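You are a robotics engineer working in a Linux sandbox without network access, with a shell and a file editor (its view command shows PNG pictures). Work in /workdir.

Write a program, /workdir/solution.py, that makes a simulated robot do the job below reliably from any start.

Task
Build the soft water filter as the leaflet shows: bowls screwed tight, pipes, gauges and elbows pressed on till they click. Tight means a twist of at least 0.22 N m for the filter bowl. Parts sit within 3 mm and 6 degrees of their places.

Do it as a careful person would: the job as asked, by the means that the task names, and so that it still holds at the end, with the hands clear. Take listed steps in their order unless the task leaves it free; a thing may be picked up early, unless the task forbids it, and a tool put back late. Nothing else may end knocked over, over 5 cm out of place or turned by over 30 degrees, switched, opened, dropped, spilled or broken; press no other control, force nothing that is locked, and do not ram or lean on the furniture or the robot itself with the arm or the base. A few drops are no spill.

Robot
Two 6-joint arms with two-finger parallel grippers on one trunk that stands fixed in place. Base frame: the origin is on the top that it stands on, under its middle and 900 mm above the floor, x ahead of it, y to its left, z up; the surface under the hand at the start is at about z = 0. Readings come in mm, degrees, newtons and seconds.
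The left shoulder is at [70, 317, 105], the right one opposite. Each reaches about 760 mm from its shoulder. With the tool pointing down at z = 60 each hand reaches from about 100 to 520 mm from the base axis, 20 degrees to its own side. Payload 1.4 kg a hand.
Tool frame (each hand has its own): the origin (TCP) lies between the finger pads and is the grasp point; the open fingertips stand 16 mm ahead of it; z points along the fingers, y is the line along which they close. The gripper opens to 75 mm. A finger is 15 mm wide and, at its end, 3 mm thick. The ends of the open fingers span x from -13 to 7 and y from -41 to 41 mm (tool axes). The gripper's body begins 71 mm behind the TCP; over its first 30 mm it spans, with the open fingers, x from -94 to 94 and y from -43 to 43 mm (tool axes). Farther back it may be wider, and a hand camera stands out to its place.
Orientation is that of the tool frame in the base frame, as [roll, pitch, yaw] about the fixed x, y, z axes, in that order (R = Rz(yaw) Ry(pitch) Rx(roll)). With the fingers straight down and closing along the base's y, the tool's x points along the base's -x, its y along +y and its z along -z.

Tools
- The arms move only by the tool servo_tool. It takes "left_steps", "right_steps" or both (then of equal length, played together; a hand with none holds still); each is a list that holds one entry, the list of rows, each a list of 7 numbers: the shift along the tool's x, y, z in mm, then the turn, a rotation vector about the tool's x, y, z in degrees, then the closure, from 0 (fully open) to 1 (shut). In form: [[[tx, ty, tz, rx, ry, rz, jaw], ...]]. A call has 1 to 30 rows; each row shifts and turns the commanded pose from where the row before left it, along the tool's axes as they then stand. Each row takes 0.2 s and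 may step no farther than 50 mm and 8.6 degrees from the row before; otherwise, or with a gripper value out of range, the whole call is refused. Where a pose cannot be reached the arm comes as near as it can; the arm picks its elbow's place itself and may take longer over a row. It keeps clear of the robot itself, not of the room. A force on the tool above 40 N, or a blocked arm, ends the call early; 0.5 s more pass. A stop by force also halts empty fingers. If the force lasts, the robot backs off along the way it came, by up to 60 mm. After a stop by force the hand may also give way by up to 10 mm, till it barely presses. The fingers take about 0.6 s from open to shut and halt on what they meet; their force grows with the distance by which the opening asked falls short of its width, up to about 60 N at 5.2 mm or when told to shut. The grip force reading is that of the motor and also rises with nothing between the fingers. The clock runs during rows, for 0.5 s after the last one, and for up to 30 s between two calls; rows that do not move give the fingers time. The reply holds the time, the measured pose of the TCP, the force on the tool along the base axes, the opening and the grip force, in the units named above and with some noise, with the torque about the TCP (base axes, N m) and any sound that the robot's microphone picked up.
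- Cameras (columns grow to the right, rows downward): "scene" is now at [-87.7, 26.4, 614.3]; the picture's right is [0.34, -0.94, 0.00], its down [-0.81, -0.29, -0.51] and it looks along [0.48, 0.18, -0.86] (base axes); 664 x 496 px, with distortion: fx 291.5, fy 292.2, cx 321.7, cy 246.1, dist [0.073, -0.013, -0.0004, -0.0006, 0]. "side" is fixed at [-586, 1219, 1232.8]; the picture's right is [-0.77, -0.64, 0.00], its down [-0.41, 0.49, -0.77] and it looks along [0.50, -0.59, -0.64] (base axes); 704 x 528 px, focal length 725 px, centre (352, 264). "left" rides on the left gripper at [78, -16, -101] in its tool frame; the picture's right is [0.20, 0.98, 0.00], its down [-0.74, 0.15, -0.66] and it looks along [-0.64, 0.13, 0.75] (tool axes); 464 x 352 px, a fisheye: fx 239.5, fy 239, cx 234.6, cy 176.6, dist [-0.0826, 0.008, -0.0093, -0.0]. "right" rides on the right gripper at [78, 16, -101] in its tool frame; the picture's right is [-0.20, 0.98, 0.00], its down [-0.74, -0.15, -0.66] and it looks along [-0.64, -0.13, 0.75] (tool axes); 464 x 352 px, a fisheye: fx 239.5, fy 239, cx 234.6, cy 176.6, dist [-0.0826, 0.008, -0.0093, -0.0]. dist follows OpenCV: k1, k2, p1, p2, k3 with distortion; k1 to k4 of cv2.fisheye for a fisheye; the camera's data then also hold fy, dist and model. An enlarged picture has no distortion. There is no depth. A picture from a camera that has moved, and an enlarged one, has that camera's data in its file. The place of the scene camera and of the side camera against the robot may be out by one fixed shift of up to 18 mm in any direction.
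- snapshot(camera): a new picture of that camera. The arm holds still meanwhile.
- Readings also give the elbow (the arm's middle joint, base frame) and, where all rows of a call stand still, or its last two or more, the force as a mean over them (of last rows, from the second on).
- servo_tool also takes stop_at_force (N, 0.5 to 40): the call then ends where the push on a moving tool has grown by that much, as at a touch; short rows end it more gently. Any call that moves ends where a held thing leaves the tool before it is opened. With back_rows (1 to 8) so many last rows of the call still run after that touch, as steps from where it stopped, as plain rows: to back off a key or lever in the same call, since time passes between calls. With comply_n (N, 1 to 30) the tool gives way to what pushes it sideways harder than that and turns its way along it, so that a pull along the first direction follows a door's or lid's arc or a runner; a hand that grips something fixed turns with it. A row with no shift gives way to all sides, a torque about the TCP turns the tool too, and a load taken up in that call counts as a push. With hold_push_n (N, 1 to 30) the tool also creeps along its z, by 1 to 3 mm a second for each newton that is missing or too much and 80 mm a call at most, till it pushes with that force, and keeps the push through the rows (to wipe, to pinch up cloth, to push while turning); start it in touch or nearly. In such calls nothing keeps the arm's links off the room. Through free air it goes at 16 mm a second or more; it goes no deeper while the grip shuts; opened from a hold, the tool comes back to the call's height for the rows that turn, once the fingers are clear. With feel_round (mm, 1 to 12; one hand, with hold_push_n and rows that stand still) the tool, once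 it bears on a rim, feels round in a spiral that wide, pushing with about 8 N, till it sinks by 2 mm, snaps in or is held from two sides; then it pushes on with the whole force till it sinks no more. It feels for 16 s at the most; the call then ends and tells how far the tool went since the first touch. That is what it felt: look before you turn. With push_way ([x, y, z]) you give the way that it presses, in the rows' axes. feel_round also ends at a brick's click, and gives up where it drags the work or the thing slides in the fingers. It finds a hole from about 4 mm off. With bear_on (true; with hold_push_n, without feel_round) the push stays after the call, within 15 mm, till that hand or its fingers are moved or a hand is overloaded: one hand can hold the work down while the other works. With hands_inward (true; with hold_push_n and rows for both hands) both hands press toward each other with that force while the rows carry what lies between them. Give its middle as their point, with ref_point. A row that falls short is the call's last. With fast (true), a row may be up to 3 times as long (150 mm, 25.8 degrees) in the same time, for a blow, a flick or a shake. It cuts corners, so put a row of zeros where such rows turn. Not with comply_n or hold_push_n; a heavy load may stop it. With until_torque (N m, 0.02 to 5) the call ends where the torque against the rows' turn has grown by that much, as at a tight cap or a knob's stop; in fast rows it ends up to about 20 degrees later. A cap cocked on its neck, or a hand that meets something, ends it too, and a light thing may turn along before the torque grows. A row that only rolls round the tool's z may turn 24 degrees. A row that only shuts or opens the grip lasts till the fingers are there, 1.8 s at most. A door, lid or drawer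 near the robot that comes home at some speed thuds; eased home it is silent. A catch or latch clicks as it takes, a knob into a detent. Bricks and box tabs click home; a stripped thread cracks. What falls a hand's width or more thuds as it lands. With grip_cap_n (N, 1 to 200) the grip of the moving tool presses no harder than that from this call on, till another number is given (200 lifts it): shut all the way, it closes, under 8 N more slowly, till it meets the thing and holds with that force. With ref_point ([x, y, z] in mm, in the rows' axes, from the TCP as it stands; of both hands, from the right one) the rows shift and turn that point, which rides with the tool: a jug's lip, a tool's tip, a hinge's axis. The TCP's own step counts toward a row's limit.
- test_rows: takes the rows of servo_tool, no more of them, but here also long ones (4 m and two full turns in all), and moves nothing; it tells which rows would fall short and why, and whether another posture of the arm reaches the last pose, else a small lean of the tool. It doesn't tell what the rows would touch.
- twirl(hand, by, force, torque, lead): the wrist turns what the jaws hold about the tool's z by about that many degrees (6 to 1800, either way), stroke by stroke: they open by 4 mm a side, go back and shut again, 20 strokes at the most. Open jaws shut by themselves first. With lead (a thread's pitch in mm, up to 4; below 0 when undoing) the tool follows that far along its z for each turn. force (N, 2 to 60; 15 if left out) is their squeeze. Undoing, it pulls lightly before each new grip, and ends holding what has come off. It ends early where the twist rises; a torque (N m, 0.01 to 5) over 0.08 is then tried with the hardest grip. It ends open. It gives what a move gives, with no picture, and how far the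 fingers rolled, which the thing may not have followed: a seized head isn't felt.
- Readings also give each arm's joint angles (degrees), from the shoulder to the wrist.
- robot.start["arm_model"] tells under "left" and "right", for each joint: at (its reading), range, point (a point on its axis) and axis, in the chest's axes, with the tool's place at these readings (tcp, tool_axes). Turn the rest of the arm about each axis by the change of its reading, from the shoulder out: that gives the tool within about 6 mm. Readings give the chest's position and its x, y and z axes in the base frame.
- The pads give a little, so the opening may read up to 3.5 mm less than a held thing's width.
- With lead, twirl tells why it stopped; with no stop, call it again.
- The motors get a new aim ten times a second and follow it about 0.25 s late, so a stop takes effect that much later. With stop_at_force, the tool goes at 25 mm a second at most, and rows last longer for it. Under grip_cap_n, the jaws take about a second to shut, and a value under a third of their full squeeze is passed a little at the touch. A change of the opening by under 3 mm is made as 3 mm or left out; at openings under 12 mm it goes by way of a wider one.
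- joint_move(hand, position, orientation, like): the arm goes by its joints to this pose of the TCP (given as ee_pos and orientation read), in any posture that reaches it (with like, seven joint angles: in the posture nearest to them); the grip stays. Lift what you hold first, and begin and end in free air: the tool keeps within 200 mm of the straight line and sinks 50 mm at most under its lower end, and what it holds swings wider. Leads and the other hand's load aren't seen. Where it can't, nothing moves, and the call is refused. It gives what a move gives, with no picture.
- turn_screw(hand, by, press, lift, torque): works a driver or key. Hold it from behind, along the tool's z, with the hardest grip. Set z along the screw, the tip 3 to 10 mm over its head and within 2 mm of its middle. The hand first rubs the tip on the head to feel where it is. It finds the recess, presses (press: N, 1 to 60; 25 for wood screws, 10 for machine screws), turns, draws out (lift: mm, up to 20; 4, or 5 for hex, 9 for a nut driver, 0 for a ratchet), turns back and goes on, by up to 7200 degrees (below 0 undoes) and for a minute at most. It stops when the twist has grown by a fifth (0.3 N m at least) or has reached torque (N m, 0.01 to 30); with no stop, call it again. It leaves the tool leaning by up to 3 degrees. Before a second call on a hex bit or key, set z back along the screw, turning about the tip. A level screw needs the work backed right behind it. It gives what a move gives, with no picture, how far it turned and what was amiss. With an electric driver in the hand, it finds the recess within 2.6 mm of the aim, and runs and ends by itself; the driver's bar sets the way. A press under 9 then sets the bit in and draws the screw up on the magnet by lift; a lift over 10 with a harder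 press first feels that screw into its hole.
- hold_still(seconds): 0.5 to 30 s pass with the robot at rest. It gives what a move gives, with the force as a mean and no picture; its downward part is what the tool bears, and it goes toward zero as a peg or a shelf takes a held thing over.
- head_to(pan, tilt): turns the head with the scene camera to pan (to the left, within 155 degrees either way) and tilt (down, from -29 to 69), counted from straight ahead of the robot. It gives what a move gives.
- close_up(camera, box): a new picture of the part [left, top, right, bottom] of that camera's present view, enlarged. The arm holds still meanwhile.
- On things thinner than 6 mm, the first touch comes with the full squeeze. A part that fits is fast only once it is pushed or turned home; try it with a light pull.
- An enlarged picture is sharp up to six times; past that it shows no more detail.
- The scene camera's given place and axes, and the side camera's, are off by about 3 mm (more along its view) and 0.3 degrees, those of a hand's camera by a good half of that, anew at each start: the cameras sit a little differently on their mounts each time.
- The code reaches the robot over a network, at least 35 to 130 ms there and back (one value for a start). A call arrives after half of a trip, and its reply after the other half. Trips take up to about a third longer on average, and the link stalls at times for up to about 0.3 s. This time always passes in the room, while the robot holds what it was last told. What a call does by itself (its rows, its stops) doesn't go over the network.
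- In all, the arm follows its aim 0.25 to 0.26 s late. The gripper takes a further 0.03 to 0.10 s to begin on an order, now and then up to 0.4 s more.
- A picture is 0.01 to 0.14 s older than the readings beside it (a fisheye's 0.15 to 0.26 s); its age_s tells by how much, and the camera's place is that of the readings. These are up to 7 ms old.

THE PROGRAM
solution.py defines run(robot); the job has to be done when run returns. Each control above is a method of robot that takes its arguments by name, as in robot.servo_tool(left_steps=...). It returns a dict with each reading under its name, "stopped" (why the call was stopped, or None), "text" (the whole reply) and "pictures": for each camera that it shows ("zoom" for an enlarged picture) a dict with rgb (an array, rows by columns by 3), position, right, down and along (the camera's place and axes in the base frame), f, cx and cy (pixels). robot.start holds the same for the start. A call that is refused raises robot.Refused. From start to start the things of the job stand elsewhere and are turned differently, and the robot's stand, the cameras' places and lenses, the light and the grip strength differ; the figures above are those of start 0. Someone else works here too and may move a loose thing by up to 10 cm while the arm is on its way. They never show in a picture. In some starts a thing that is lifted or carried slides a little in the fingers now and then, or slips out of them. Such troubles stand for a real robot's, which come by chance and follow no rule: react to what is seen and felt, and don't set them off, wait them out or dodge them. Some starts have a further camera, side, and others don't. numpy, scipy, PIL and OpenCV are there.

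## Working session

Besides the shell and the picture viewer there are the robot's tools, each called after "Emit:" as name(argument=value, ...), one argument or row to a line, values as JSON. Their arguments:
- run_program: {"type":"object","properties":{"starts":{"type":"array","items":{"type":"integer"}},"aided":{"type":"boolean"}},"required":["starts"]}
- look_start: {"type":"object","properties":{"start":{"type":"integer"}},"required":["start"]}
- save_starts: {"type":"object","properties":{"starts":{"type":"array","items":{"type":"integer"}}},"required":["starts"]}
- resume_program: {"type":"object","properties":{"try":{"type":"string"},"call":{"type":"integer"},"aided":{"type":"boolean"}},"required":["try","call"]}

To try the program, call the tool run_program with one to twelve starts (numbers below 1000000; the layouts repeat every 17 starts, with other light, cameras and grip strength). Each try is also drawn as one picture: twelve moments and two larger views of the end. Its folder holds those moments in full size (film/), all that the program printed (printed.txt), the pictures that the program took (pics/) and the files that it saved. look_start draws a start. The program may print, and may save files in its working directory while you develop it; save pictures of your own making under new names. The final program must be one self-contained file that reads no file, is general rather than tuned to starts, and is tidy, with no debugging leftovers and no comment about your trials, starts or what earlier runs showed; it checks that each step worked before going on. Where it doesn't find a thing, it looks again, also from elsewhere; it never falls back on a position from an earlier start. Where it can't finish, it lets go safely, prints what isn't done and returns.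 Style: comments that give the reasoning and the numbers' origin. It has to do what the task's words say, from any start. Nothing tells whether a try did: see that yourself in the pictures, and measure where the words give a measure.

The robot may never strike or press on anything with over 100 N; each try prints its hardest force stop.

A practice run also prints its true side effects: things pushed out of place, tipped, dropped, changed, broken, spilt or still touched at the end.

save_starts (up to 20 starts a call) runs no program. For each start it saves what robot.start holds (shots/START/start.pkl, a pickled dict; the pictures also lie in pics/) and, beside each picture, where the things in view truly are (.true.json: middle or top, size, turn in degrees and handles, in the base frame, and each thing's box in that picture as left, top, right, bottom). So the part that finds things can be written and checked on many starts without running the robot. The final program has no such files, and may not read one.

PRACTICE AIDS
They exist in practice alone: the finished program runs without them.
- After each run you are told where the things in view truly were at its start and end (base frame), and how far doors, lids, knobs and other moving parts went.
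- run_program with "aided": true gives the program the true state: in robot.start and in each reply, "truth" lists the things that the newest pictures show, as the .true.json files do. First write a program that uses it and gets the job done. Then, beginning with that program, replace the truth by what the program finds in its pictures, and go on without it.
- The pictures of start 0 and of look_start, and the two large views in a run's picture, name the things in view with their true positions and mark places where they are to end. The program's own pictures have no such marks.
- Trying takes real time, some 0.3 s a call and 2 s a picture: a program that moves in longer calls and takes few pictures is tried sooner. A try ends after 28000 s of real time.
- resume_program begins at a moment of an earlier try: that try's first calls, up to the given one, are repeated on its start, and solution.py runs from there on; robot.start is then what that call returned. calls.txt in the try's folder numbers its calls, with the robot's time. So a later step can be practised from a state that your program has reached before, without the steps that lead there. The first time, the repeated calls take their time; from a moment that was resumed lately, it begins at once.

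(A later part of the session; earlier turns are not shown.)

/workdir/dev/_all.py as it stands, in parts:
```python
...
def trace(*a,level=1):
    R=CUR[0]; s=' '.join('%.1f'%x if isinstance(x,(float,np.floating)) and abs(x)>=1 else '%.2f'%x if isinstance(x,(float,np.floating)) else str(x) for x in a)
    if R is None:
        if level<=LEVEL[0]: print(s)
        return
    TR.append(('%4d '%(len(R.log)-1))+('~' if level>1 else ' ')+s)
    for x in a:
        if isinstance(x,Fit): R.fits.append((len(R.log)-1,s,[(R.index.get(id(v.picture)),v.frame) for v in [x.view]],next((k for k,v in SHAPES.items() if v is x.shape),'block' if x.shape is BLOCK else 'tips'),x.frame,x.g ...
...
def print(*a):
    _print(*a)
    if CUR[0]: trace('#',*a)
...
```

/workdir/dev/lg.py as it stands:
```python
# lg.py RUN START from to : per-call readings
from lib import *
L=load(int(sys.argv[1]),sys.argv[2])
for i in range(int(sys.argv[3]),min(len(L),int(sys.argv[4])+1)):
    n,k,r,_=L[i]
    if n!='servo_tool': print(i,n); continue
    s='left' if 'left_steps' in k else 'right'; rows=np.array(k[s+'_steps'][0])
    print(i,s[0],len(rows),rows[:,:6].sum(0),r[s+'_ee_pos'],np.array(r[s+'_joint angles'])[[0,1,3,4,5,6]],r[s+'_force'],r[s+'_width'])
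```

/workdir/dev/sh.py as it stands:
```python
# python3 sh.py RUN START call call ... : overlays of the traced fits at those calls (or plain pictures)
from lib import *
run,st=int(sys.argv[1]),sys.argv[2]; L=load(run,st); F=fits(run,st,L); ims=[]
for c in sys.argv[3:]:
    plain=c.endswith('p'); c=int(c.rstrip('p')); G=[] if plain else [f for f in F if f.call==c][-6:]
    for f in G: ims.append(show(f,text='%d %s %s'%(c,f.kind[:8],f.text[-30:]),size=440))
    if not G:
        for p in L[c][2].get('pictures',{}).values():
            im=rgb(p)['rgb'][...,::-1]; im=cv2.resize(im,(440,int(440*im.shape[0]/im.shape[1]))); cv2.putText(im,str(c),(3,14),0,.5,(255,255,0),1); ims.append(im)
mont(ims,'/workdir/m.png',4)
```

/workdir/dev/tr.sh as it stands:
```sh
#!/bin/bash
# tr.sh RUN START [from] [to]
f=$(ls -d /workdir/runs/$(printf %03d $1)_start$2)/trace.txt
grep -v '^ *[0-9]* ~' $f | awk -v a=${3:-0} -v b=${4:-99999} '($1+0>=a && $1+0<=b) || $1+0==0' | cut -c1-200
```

```bash
cd /workdir/dev; ./tr.sh 31 3 1214 1262 | grep -v "try" | cut -c1-170; ./tr.sh 31 8 1195 1210 | grep -v try | cut -c1-170; ./tr.sh 31 8 915 940 | cut -c1-170
```

```text
1214    found inlet elbow [296.7 468.2  24.2] 180 -30.6 0.91
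1214  SEAT free spot left [296.7 468.2  41.2] pitch 42 yaw -30.6 -29.9 cost 1.4 4.7 1.5
1217    block left [ 1.7  1.1  0.8  0.1 -0.1 -0.1] s0.78 c0.73 v0.48 q0.60 n150
1218    other? [-1.9  0.8  0.1 -0.5 -0.4 15.7] s0.62 c0.61 v1.00 q0.45 n80 0.62
1218    inspect inlet elbow [-1.9  0.8  0.1 -0.4 -0.5 -6. ] [294.9 469.   41.3] s0.62 c0.62 v1.00 q0.46 n79
1220    other? [ 0.7  0.3  0.4 -0.2 -0.3  1.6] s0.63 c0.52 v1.00 q0.42 n81 0.63
1220    inspect inlet elbow [ 0.7  0.4  0.5 -0.2 -0.3  1.8] [295.7 469.2  41.8] s0.63 c0.52 v1.00 q0.42 n81
1223    gripped 32.2 58.1
1224    slid? inlet elbow [ 1.8 -1.5 -0.2  1.3  3.1  0.6] s0.67 c0.30 v0.61 q0.34 n51 0.68
1224    held inlet elbow [ 1.7 -1.4 -0.3  0.   0.7  0.2] [-17.2  -7.3  -4.7] s0.68 c0.28 v0.59 q0.34 n51
1227    slid? inlet elbow [-0.3  0.3 -1.9 -0.1  0.6 -0.2] s0.66 c0.60 v0.59 q0.48 n49 0.67
1227    held inlet elbow [-0.4  0.6 -3.2  0.6  0.5 -0.1] [-18.5  -7.   -1.8] s0.67 c0.60 v0.59 q0.48 n51
1231  SEAT free spot left [285.4 539.1  16.4] pitch 36 yaw -29.9 -44.9 cost 0.92 24.6 0.31
1234    block left [ 0.9  0.4  0.6  0.  -0.1  0. ] s0.64 c0.61 v0.53 q0.46 n130
1234    block left [ 1.3  0.8  0.9  0.1 -0.2  0.1] s0.69 c0.61 v0.52 q0.50 n139
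1234    block left [ 1.3  1.   1.   0.2 -0.2  0.1] s0.73 c0.61 v0.51 q0.53 n144
1234    block left [ 1.8  1.   0.9  0.2 -0.3  0.1] s0.76 c0.61 v0.51 q0.55 n148
1235    other? [14.3 -3.5 -3.1  8.3 -1.5  1.6] s0.51 c0.78 v1.00 q0.43 n64 0.71
1235    inspect inlet elbow [ 5.1  1.6  1.3  4.8 -2.4  1.7] [290.5 540.7  17.7] s0.71 c0.69 v1.00 q0.56 n89
1238    other? [15.1 -8.5 -5.8  0.1 15.7  1. ] s0.69 c0.78 v1.00 q0.59 n93 0.71
1238    inspect inlet elbow [ 0.9 -0.9  0.5 -3.8  2.4 -0.2] [290.9 539.4  17.5] s0.71 c0.68 v1.00 q0.56 n92
1240    gripped 16.6 58.1
1240  # inlet elbow: the fingers have missed
1242  SEAT free spot left [290.6 539.6  17.3] pitch 36 yaw -28.4 -44.9 cost 0.92 22.8 0.31
1245    block left [ 1.   0.8  0.3  0.1 -0.1  0. ] s0.77 c0.64 v0.53 q0.58 n159
1246    other? [13.9  0.8 -6.5  9.8  3.9  1.5] s0.49 c0.72 v1.00 q0.39 n61 0.68
1246    inspect inlet elbow [ 1.7  6.6 -0.3 -0.3  0.9  0.4] [292.3 546.3  17. ] s0.68 c0.70 v1.00 q0.54 n87
1248    other? [12.5 -6.  -5.   5.4  2.   0.2] s0.57 c0.74 v1.00 q0.46 n71 0.70
1248    inspect inlet elbow [ 0.8  0.2 -0.1 -2.8  2.   0. ] [293.2 546.3  17.1] s0.70 c0.68 v1.00 q0.55 n90
1251    gripped 16.8 58.5
1251  # inlet elbow: the fingers have missed
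1253  SEAT free spot left [293.  546.3  17.2] pitch 36 yaw -27.9 -44.9 cost 0.92 24.2 0.31
1256    block left [ 0.8  0.7  0.1  0.1 -0.1  0. ] s0.75 c0.67 v0.53 q0.58 n157
1257    other? [11.2  2.1 -4.8 12.3  4.4  0.9] s0.47 c0.74 v1.00 q0.38 n58 0.69
1257    inspect inlet elbow [ 2.6  6.1 -0.1 -0.6  0.9  0.7] [295.6 552.4  17.1] s0.69 c0.70 v1.00 q0.54 n88
1259    other? [14.5 -7.1 -6.5 -0.2 16.   1.5] s0.69 c0.77 v1.00 q0.58 n93 0.74
1259    inspect inlet elbow [ 0.2  0.1 -0.3 -3.2  2.1  0.1] [295.8 552.4  17. ] s0.74 c0.66 v1.00 q0.56 n95
1261    gripped 16.6 57.9
1261  # inlet elbow: the fingers have missed
1195    found gauge [235.4 440.   35.1] 0 0.09 0.65
1195  SEAT inlet gauge left [235.4 440.   17.1] pitch 8 yaw 60.1 60.1 cost 0.03 0.05 0.39
1198    other? [-0.8 -0.3  1.1  0.1  0.1  0. ] s0.87 c0.94 v1.00 q0.83 n118 0.88
1198    inspect gauge [-0.8 -0.3  1.1  0.1  0.   0. ] [234.6 439.7  18.2] s0.88 c0.94 v1.00 q0.84 n119
1200    other? [ 0.3 -0.6  0.2  0.1  0.2 -0. ] s0.89 c0.95 v1.00 q0.86 n126 0.87
1200    inspect gauge [ 0.4 -0.6  0.2  0.1  0.2 -0. ] [234.8 438.8  17.9] s0.87 c0.95 v1.00 q0.84 n124
1202    gripped 32.4 53.3
1203    held gauge [ 0.1  0.1 -0.3  0.   0.3  0. ] [ 5.2 -0.1 36.3] s0.90 c0.83 v0.75 q0.79 n99
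1206    held gauge [ 0.1  0.1 -0.1  0.1 -0.1  0. ] [ 5.1 -0.1 36.4] s0.96 c0.79 v0.75 q0.82 n106
1207    block left [-0.2 -0.1 -0.4  0.   0.1 -0.1] s0.69 c0.57 v0.21 q0.20 n72
1207    block left [-0.1 -0.1 -0.5  0.   0.1 -0.1] s0.69 c0.57 v0.21 q0.20 n72
1207    block left [-0.1 -0.1 -0.5  0.   0.1 -0.1] s0.65 c0.57 v0.21 q0.19 n68
1207    block left [-0.1 -0.1 -0.5  0.   0.1 -0.1] s0.67 c0.57 v0.21 q0.20 n70
1207  # inlet gauge: the block is not where it was
 915    found bowl [373.1 562.2  62.6] 0 0.00 0.76
 915  SEAT sediment bowl left [373.1 562.2  16.6] pitch 30 yaw -270.0 0.07 cost 0.52 0.37 0.21
 918    other? [0.6 0.9 1.4 0.  0.  0. ] s0.79 c0.78 v1.00 q0.67 n116 0.78
 918    inspect bowl [0.6 0.9 1.4 0.  0.  0. ] [373.6 563.1  18. ] s0.78 c0.78 v1.00 q0.66 n115
 920    other? [-0.7  1.  -0.1  0.1  0.2 -0. ] s0.77 c0.75 v1.00 q0.63 n113 0.78
 920    inspect bowl [-0.7  1.  -0.1  0.1  0.2  0. ] [372.7 563.8  17.1] s0.78 c0.75 v1.00 q0.64 n114
 922    gripped 53.0 52.6
 923    slid? bowl [ 1.1  1.3  0.1  1.3 -0.3  0.6] s0.74 c0.71 v0.80 q0.59 n87 0.83
 923    held bowl [ 1.   0.9  0.2  0.2 -0.4  0.1] [39.1 -0.3 75.7] s0.83 c0.74 v0.78 q0.68 n95
 927    slid? bowl [ 0.6  1.  -0.1  1.1 -0.9 -1. ] s0.75 c0.81 v0.80 q0.65 n89 0.83
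 927    held bowl [ 0.1  0.2 -0.1  0.2  0.  -0. ] [39.  -0.2 75.9] s0.83 c0.83 v0.78 q0.73 n95
 928    block left [-0.4  0.1 -0.3 -0.   0.   0.1] s0.94 c0.89 v0.06 q0.11 n29
 928    offset [-4.6  0.6 17.1]
 934    slid? bowl [ 0.4  0.   0.   0.2 -0.8 -0.1] s0.72 c0.81 v0.80 q0.62 n84 0.78
 934    held bowl [ 0.1  0.   0.   0.  -0.  -0. ] [38.9 -0.1 75.9] s0.78 c0.81 v0.78 q0.68 n90
 935    block left [ 0.   0.   0.  -0.1 -0.   0. ] s0.88 c0.88 v0.07 q0.11 n30
 935    offset [-0.6  0.2 -0.2]
 936    entered 70.0 62.6 [-0.1, -0.5, 1.0]
 937    lowered 10.7 [ 0.  -0.  10.4] [0.9, -0.5, 0.1]
 938    slid? bowl [ 1.3 -0.1 -0.  -0.1 -0.9  0.1] s0.79 c0.65 v0.78 q0.60 n90 0.80
 938    held bowl [ 1.2 -0.1 -0.  -0.1 -0.8  0. ] [37.9 -0.2 76.5] s0.80 c0.65 v0.78 q0.60 n91
 939    block left [ 0.5  0.   0.3  0.   0.  -0.1] s0.67 c0.60 v0.20 q0.19 n64
 939    block left [ 0.5  0.   0.3  0.   0.1 -0. ] s0.67 c0.60 v0.20 q0.19 n64
 939    block left [ 0.6 -0.2  0.3  0.1  0.1 -0. ] s0.67 c0.60 v0.20 q0.19 n64
 939    block left [ 0.8 -0.3  0.3  0.1  0.2  0. ] s0.69 c0.60 v0.20 q0.20 n66
 939  # sediment bowl: the block is not where it was
```

```bash
cd /workdir/dev; ./tr.sh 31 3 307 400 | grep -v "try" | cut -c1-170; python3 lg.py 31 3 308 321 | cut -c1-220
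```

```text
 307    found carbon cartridge [375.9 633.2  18.8] 90 -163.7 0.55
 307  SEAT free spot left [411.9 643.8  18.8] pitch 36 yaw 16.3 -164.9 cost 0.92 16.8 0.54
 310    other? [-1.9  2.8 -2.2 -0.8  2.4  0.5] s0.76 c0.80 v1.00 q0.65 n73 0.89
 310    inspect carbon cartridge [-1.3  2.8  0.2  0.1 -0.3  0.2] [410.6 646.6  19. ] s0.89 c0.75 v1.00 q0.73 n85
 312    other? [-0.2  0.4 -0.1  0.  -0.1  0.1] s0.84 c0.75 v1.00 q0.70 n81 0.84
 312    inspect carbon cartridge [-0.2  0.4 -0.1  0.  -0.1  0.1] [410.6 646.7  18.7] s0.84 c0.75 v1.00 q0.70 n81
 320  # carbon cartridge: the left hand does not get to its place
 322  SEAT free spot left [410.7 646.6  18.7] pitch 36 yaw 16.6 -164.9 cost 0.92 17.6 0.54
 325    other? [-2.4  0.2 -1.7 -0.1  0.2  0.3] s0.89 c0.73 v1.00 q0.72 n85 0.88
 325    inspect carbon cartridge [-2.4  0.2 -1.7 -0.1  0.2  0.3] [408.3 646.8  17. ] s0.88 c0.73 v1.00 q0.71 n84
 333  # carbon cartridge: the left hand does not get to its place
 335  SEAT free spot left [408.8 647.1  18.2] pitch 36 yaw 16.9 -164.9 cost 0.92 17.5 0.54
 338    other? [ 2.7 -2.3  0.3  0.1 -0.1 -1.4] s0.88 c0.76 v0.96 q0.73 n81 0.88
 338    inspect carbon cartridge [ 2.6 -2.3  0.3  0.1 -0.1 -1.4] [411.4 644.9  18.5] s0.88 c0.76 v0.96 q0.73 n81
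 346  # carbon cartridge: the left hand does not get to its place
 348  SEAT free spot left [411.2 645.   18.3] pitch 36 yaw 15.5 -164.9 cost 0.92 17.3 0.54
 351    inspect carbon cartridge [ 1.2 -1.5  0.4  0.1 -0.3 -0.5] [412.4 643.5  18.7] s0.95 c0.75 v1.00 q0.78 n91
 358    inspect carbon cartridge [ 0.6 -0.1  0.5  0.1 -0.2 -0. ] [412.9 643.5  18.9] s0.93 c0.75 v1.00 q0.77 n89
 363    gripped 36.8 57.9
 364    held carbon cartridge [ 0.1  0.2  0.2  0.  -0.   0. ] [-37.6   0.1  41. ] s0.91 c0.78 v0.79 q0.77 n69
 369    held carbon cartridge [-0.1  0.  -0.1  0.   0.   0. ] [-37.7   0.   41. ] s0.93 c0.89 v0.79 q0.86 n71
 370    block left [ 0.5 -0.3  0.5  0.  -0.1 -0.1] s0.99 c0.88 v0.36 q0.65 n167
 376  SEAT carbon cartridge left [264.5 -56.5   7.5] pitch 15 yaw -60.0 -29.9 cost 0.01 0.00 0.00
 380    block left [-0.4 -0.2 -0.1 -0.   0.   0.1] s1.00 c0.96 v0.13 q0.25 n58
 381    inspect carbon cartridge [ 0.1 -0.8  0.2 -0.2  0.1  0. ] [264.6 -57.3   7.7] s0.94 c0.87 v1.00 q0.85 n90
 383    inspect carbon cartridge [-1.4 -0.6 -0.1 -0.1  0.1 -0. ] [263.3 -57.8   7.5] s0.97 c0.83 v1.00 q0.86 n93
 387    gripped 36.8 58.2
 388    held carbon cartridge [-0.5  0.2  0.1  0.   0.3  0. ] [16.7 -0.1 61.8] s0.96 c0.80 v0.73 q0.83 n67
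 391    held carbon cartridge [ 0.1 -0.  -0.1 -0.  -0.  -0. ] [16.6 -0.1 61.9] s0.94 c0.98 v0.73 q0.93 n66
 392    block left [ 0.1  0.5  0.1 -0.   0.   0.2] s0.98 c0.95 v0.65 q0.94 n318
 392    offset [-1.2 -0.8 17.5]
 395    slid? carbon cartridge [-0.   0.  -0.1  0.1  0.2  0. ] s0.87 c0.98 v0.72 q0.86 n60 0.88
 395    held carbon cartridge [-0.   0.  -0.   0.1  0.1 -0. ] [16.7 -0.1 61.9] s0.88 c0.98 v0.72 q0.87 n61
 396    block left [ 0.   0.4 -0.2 -0.   0.   0.1] s0.97 c0.96 v0.66 q0.94 n319
 396    offset [-0.7 -0.5 -0.6]
 397    entered 22 15.4 [0.7, -0.3, -0.8]
 398    lowered 0 [-0.5  0.3 -0.3] [-0.9, 0.1, 1.1]
308 l 17 [ 56.4 123.8  82.6   6.7 -23.3  16.5] [361.5, 628.1, 73.5] [-52.5  18.8  98.7  30.2  69.  -29.3] [-0.5, -0.6, 1.1] 13.1
309 l 4 [0. 0. 0. 0. 0. 0.] [361.7, 628.1, 72.1] [-52.5  18.8  99.1  29.8  69.  -29.3] [0.6, 0.6, 0.3] 52.9
310 close_up
311 l 4 [ 8.5  4.4  9.1 -0.6  0.3 -0.2] [361.3, 630.6, 61.7] [-52.7  19.7 100.5  27.4  69.1 -29.3] [0.6, 0.2, -0.2] 52.9
312 close_up
313 l 6 [15.4 -0.5 20.1  0.3 -0.2 -0.3] [368.8, 641.4, 57.9] [-52.8  19.9 102.7  20.9  69.  -29.4] [-1.1, -1.1, 5.0] 52.9
314 l 6 [ 5.8 -2.1  0.7  0.4  1.1 -0.5] [368.6, 641.7, 57.6] [-52.9  19.9 103.   20.5  68.7 -29.4] [-1.5, -2.5, 7.2] 52.9
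315 l 6 [ 5.2 -3.1  3.2  0.4  1.1 -0.3] [369.3, 641.3, 57.4] [-52.8  19.9 103.   20.4  68.7 -29.4] [-0.6, -1.1, 8.0] 52.9
316 l 6 [ 8.3 -1.3  2.6  0.4  1.2 -0.6] [368.8, 642.0, 56.8] [-52.9  20.  103.2  20.2  68.7 -29.5] [-1.2, -1.0, 9.5] 52.9
317 l 6 [ 5.1 -2.9  2.9  0.5  1.  -0.5] [369.0, 642.1, 56.4] [-52.9  20.  103.3  20.   68.7 -29.5] [-1.7, -2.1, 10.5] 52.9
318 l 6 [ 7.  -2.1  2.8  0.5  1.2 -0.6] [369.1, 642.3, 56.1] [-52.9  20.  103.3  19.9  68.8 -29.5] [-1.6, -3.1, 11.4] 52.9
319 l 6 [ 6.9 -1.9  2.7  0.5  1.1 -0.6] [369.1, 642.6, 55.7] [-52.9  20.1 103.3  19.8  68.9 -29.5] [-1.6, -2.1, 13.0] 52.9
320 l 6 [ 6.6 -2.2  2.8  0.5  1.1 -0.5] [368.9, 643.0, 55.3] [-52.9  20.1 103.4  19.6  68.9 -29.5] [-1.8, -3.1, 15.6] 52.9
321 l 4 [0. 0. 0. 0. 0. 0.] [370.6, 641.2, 55.0] [-52.8  20.2 103.4  19.6  68.3 -29.5] [-1.7, -2.4, 14.5] 65.8
```

```bash
cd /workdir/dev; python3 sh.py 31 3 307p 310p 312p 325p 338p 351p 358p 364p; ls ../runs/031_start3 ../runs/031_start3/film | head -60
```

```text
../runs/031_start3:
calls.txt
ck_carbon_bowl.pkl
ck_carbon_cartridge.pkl
ck_carbon_sealing_ring.pkl
ck_failed_first_link_pipe.pkl
ck_failed_inlet_elbow.pkl
ck_failed_outlet_elbow.pkl
ck_failed_second_link_pipe.pkl
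ck_first_link_pipe.pkl
ck_inlet_elbow.pkl
ck_inlet_gauge.pkl
ck_outlet_elbow.pkl
ck_outlet_gauge.pkl
ck_resin_bowl.pkl
ck_resin_cartridge.pkl
ck_resin_sealing_ring.pkl
ck_second_link_pipe.pkl
ck_sediment_bowl.pkl
ck_sediment_cartridge.pkl
ck_sediment_sealing_ring.pkl
film
film.png
fits.pkl
log.pkl
pics
printed.txt
solution.py
trace.txt

../runs/031_start3/film:
00_0s.png
01_52s.png
02_129s.png
03_271s.png
04_486s.png
05_671s.png
06_1027s.png
07_1338s.png
08_1644s.png
09_2037s.png
10_2379s.png
11_2900s.png
```

View /workdir/m.png

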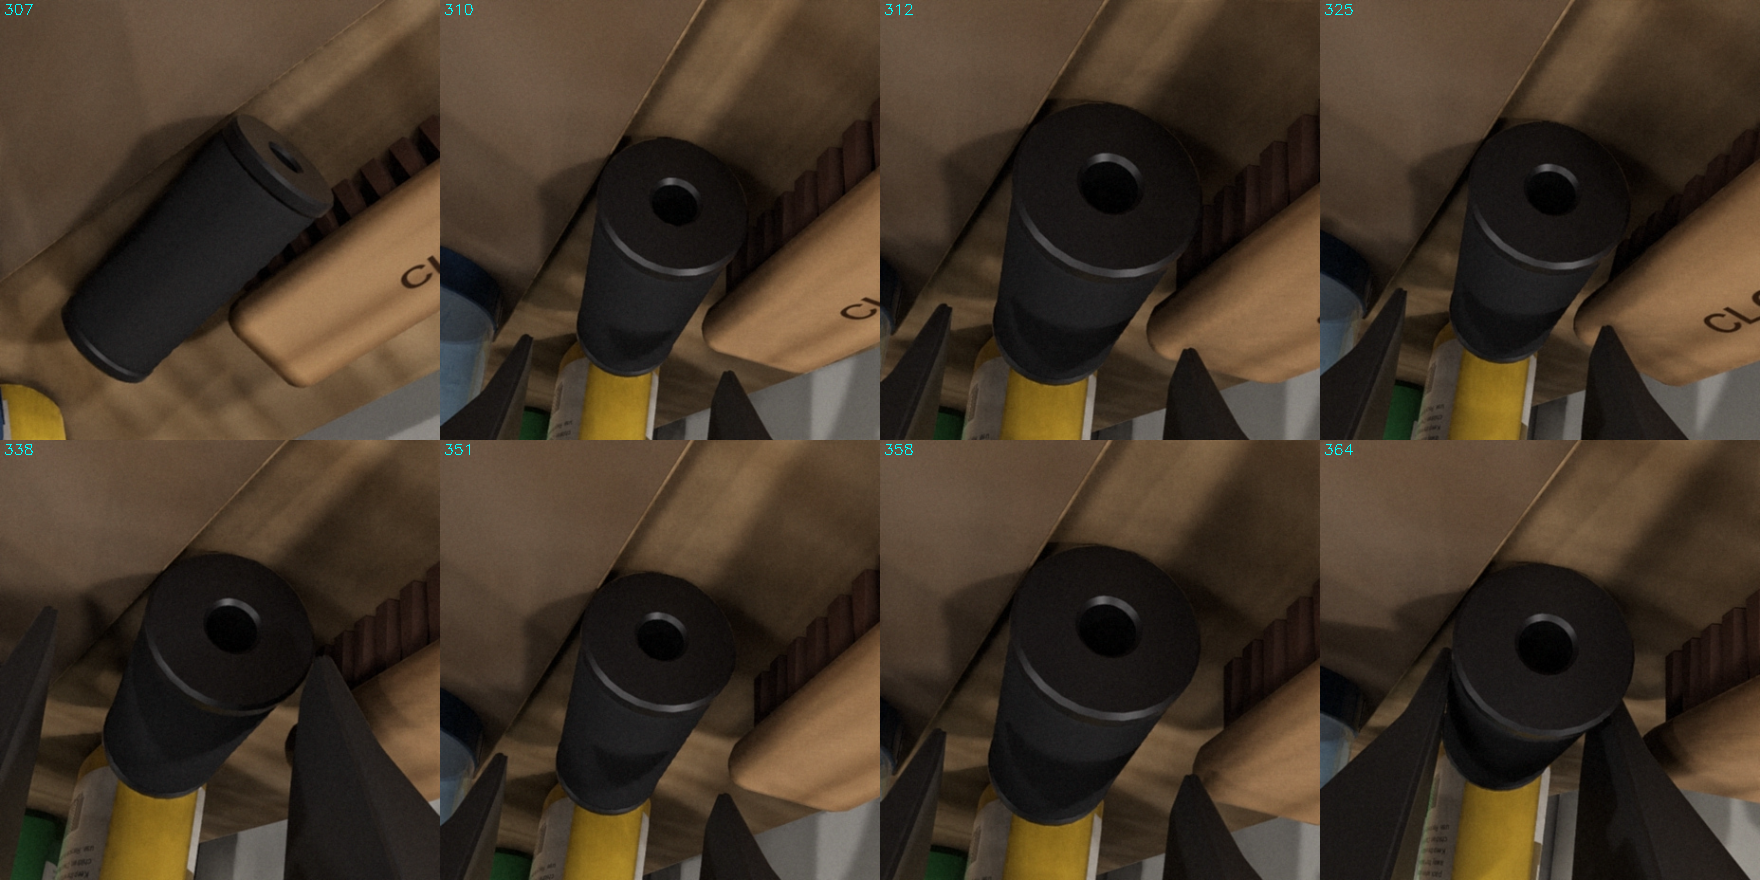

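```bash
cd /workdir/runs; cat 02[6-9]*/trace.txt 030*/trace.txt | grep " found " | awk '{k=$3; if($1>15) w="late"; else w="first"; r=$NF; key=w" "k; n[key]++; s[key]=s[key]" "r} END{for(k in n){split(s[k],a," "); m=asort(a); print k, n[k], "min",a[1],a[2],a[3],"med",a[int(m/2)+1]}}' 2>/dev/null | sort || true; python3 - <<'EOF'
import glob,re,collections
D=collections.defaultdict(list)
for f in glob.glob('/workdir/runs/02[6-9]*/trace.txt')+glob.glob('/workdir/runs/030*/trace.txt'):
    for l in open(f):
        if ' found ' in l:
            t=l.split(); k=l.split('found ')[1].split(' [')[0]; D[('first' if int(t[0])<15 else 'stock' if int(t[0])<60 else 'late',k)].append(float(t[-1]))
for k in sorted(D): v=sorted(D[k]); print(k,len(v),v[:4],v[len(v)//2])
EOF
cat 02[6-9]*/printed.txt 030*/printed.txt | grep -v "^cpu\|built" | sed 's/.*: //' | sort | uniq -c | sort -rn | head -20
```

```text
first bowl 56 min 0.56 0.60 0.60 med 0.78
first carbon 22 min 0.54 0.57 0.59 med 0.74
first gauge 49 min 0.51 0.52 0.60 med 0.69
first link 64 min 0.71 0.73 0.73 med 0.83
first outlet 32 min 0.53 0.55 0.55 med 0.82
first resin 32 min 0.79 0.80 0.81 med 0.89
first ring 96 min 0.51 0.52 0.54 med 0.68
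first sediment 32 min 0.66 0.70 0.73 med 0.80
late bowl 49 min 0.51 0.51 0.55 med 0.69
late carbon 10 min 0.63 0.70 0.79 med 0.86
late gauge 15 min 0.50 0.52 0.54 med 0.78
late inlet 33 min 0.52 0.60 0.61 med 0.85
late link 3 min 0.81 0.81 0.81 med 0.81
('first', 'bowl') 56 [0.56, 0.6, 0.6, 0.6] 0.78
('first', 'carbon cartridge') 22 [0.54, 0.57, 0.59, 0.63] 0.74
('first', 'gauge') 49 [0.51, 0.52, 0.6, 0.6] 0.69
('first', 'link pipe') 64 [0.71, 0.73, 0.73, 0.75] 0.83
('first', 'outlet elbow') 32 [0.53, 0.55, 0.55, 0.55] 0.82
('first', 'resin cartridge') 32 [0.79, 0.8, 0.81, 0.81] 0.89
('first', 'ring') 96 [0.51, 0.52, 0.54, 0.54] 0.68
('first', 'sediment cartridge') 32 [0.66, 0.7, 0.73, 0.73] 0.8
('late', 'bowl') 11 [0.51, 0.55, 0.74, 0.75] 0.76
('late', 'carbon cartridge') 1 [0.63] 0.63
('late', 'inlet elbow') 2 [0.52, 0.9] 0.9
('late', 'link pipe') 3 [0.81, 0.81, 0.81] 0.81
('stock', 'bowl') 38 [0.51, 0.58, 0.58, 0.6] 0.69
('stock', 'carbon cartridge') 9 [0.7, 0.79, 0.82, 0.86] 0.86
('stock', 'gauge') 15 [0.5, 0.52, 0.54, 0.56] 0.78
('stock', 'inlet elbow') 31 [0.6, 0.61, 0.62, 0.63] 0.85
      8 the inlet elbow does not show in the fingers
      8 the block is not where it was
      8 no hand can take the link pipe
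      6 the bowl is not where it was
      5 the outlet elbow lies otherwise than planned for
      4 the right hand does not get to its place
      4 the link pipe is not where it was
      4 the held thing left the tool; the commanded pose is now the measured one
      3 first link pipe, second link pipe, inlet gauge, outlet gauge, inlet elbow, outlet elbow
      3 carbon sealing ring, resin sealing ring, resin cartridge, carbon cartridge, sediment cartridge, resin bowl, carbon bowl, sediment bowl, first link pipe, second link pipe, inlet gauge, outlet gauge, inlet elbow, outlet elbow
      2 there is no room to put the ring down
      2 the left hand does not get to its place
      2 the inlet elbow lies otherwise than planned for
      2 the bowl is beside its seat
      2 no hand can take the inlet elbow
      2 inlet elbow, outlet elbow
      2 a inlet elbow is not to be seen
      2 Traceback (most recent call last):
      2 (globals().get('main') or _run)(R)
      2          ~~~~~~~~~~~~~~~~~~~~~~~~~~~~~~~^^^
```

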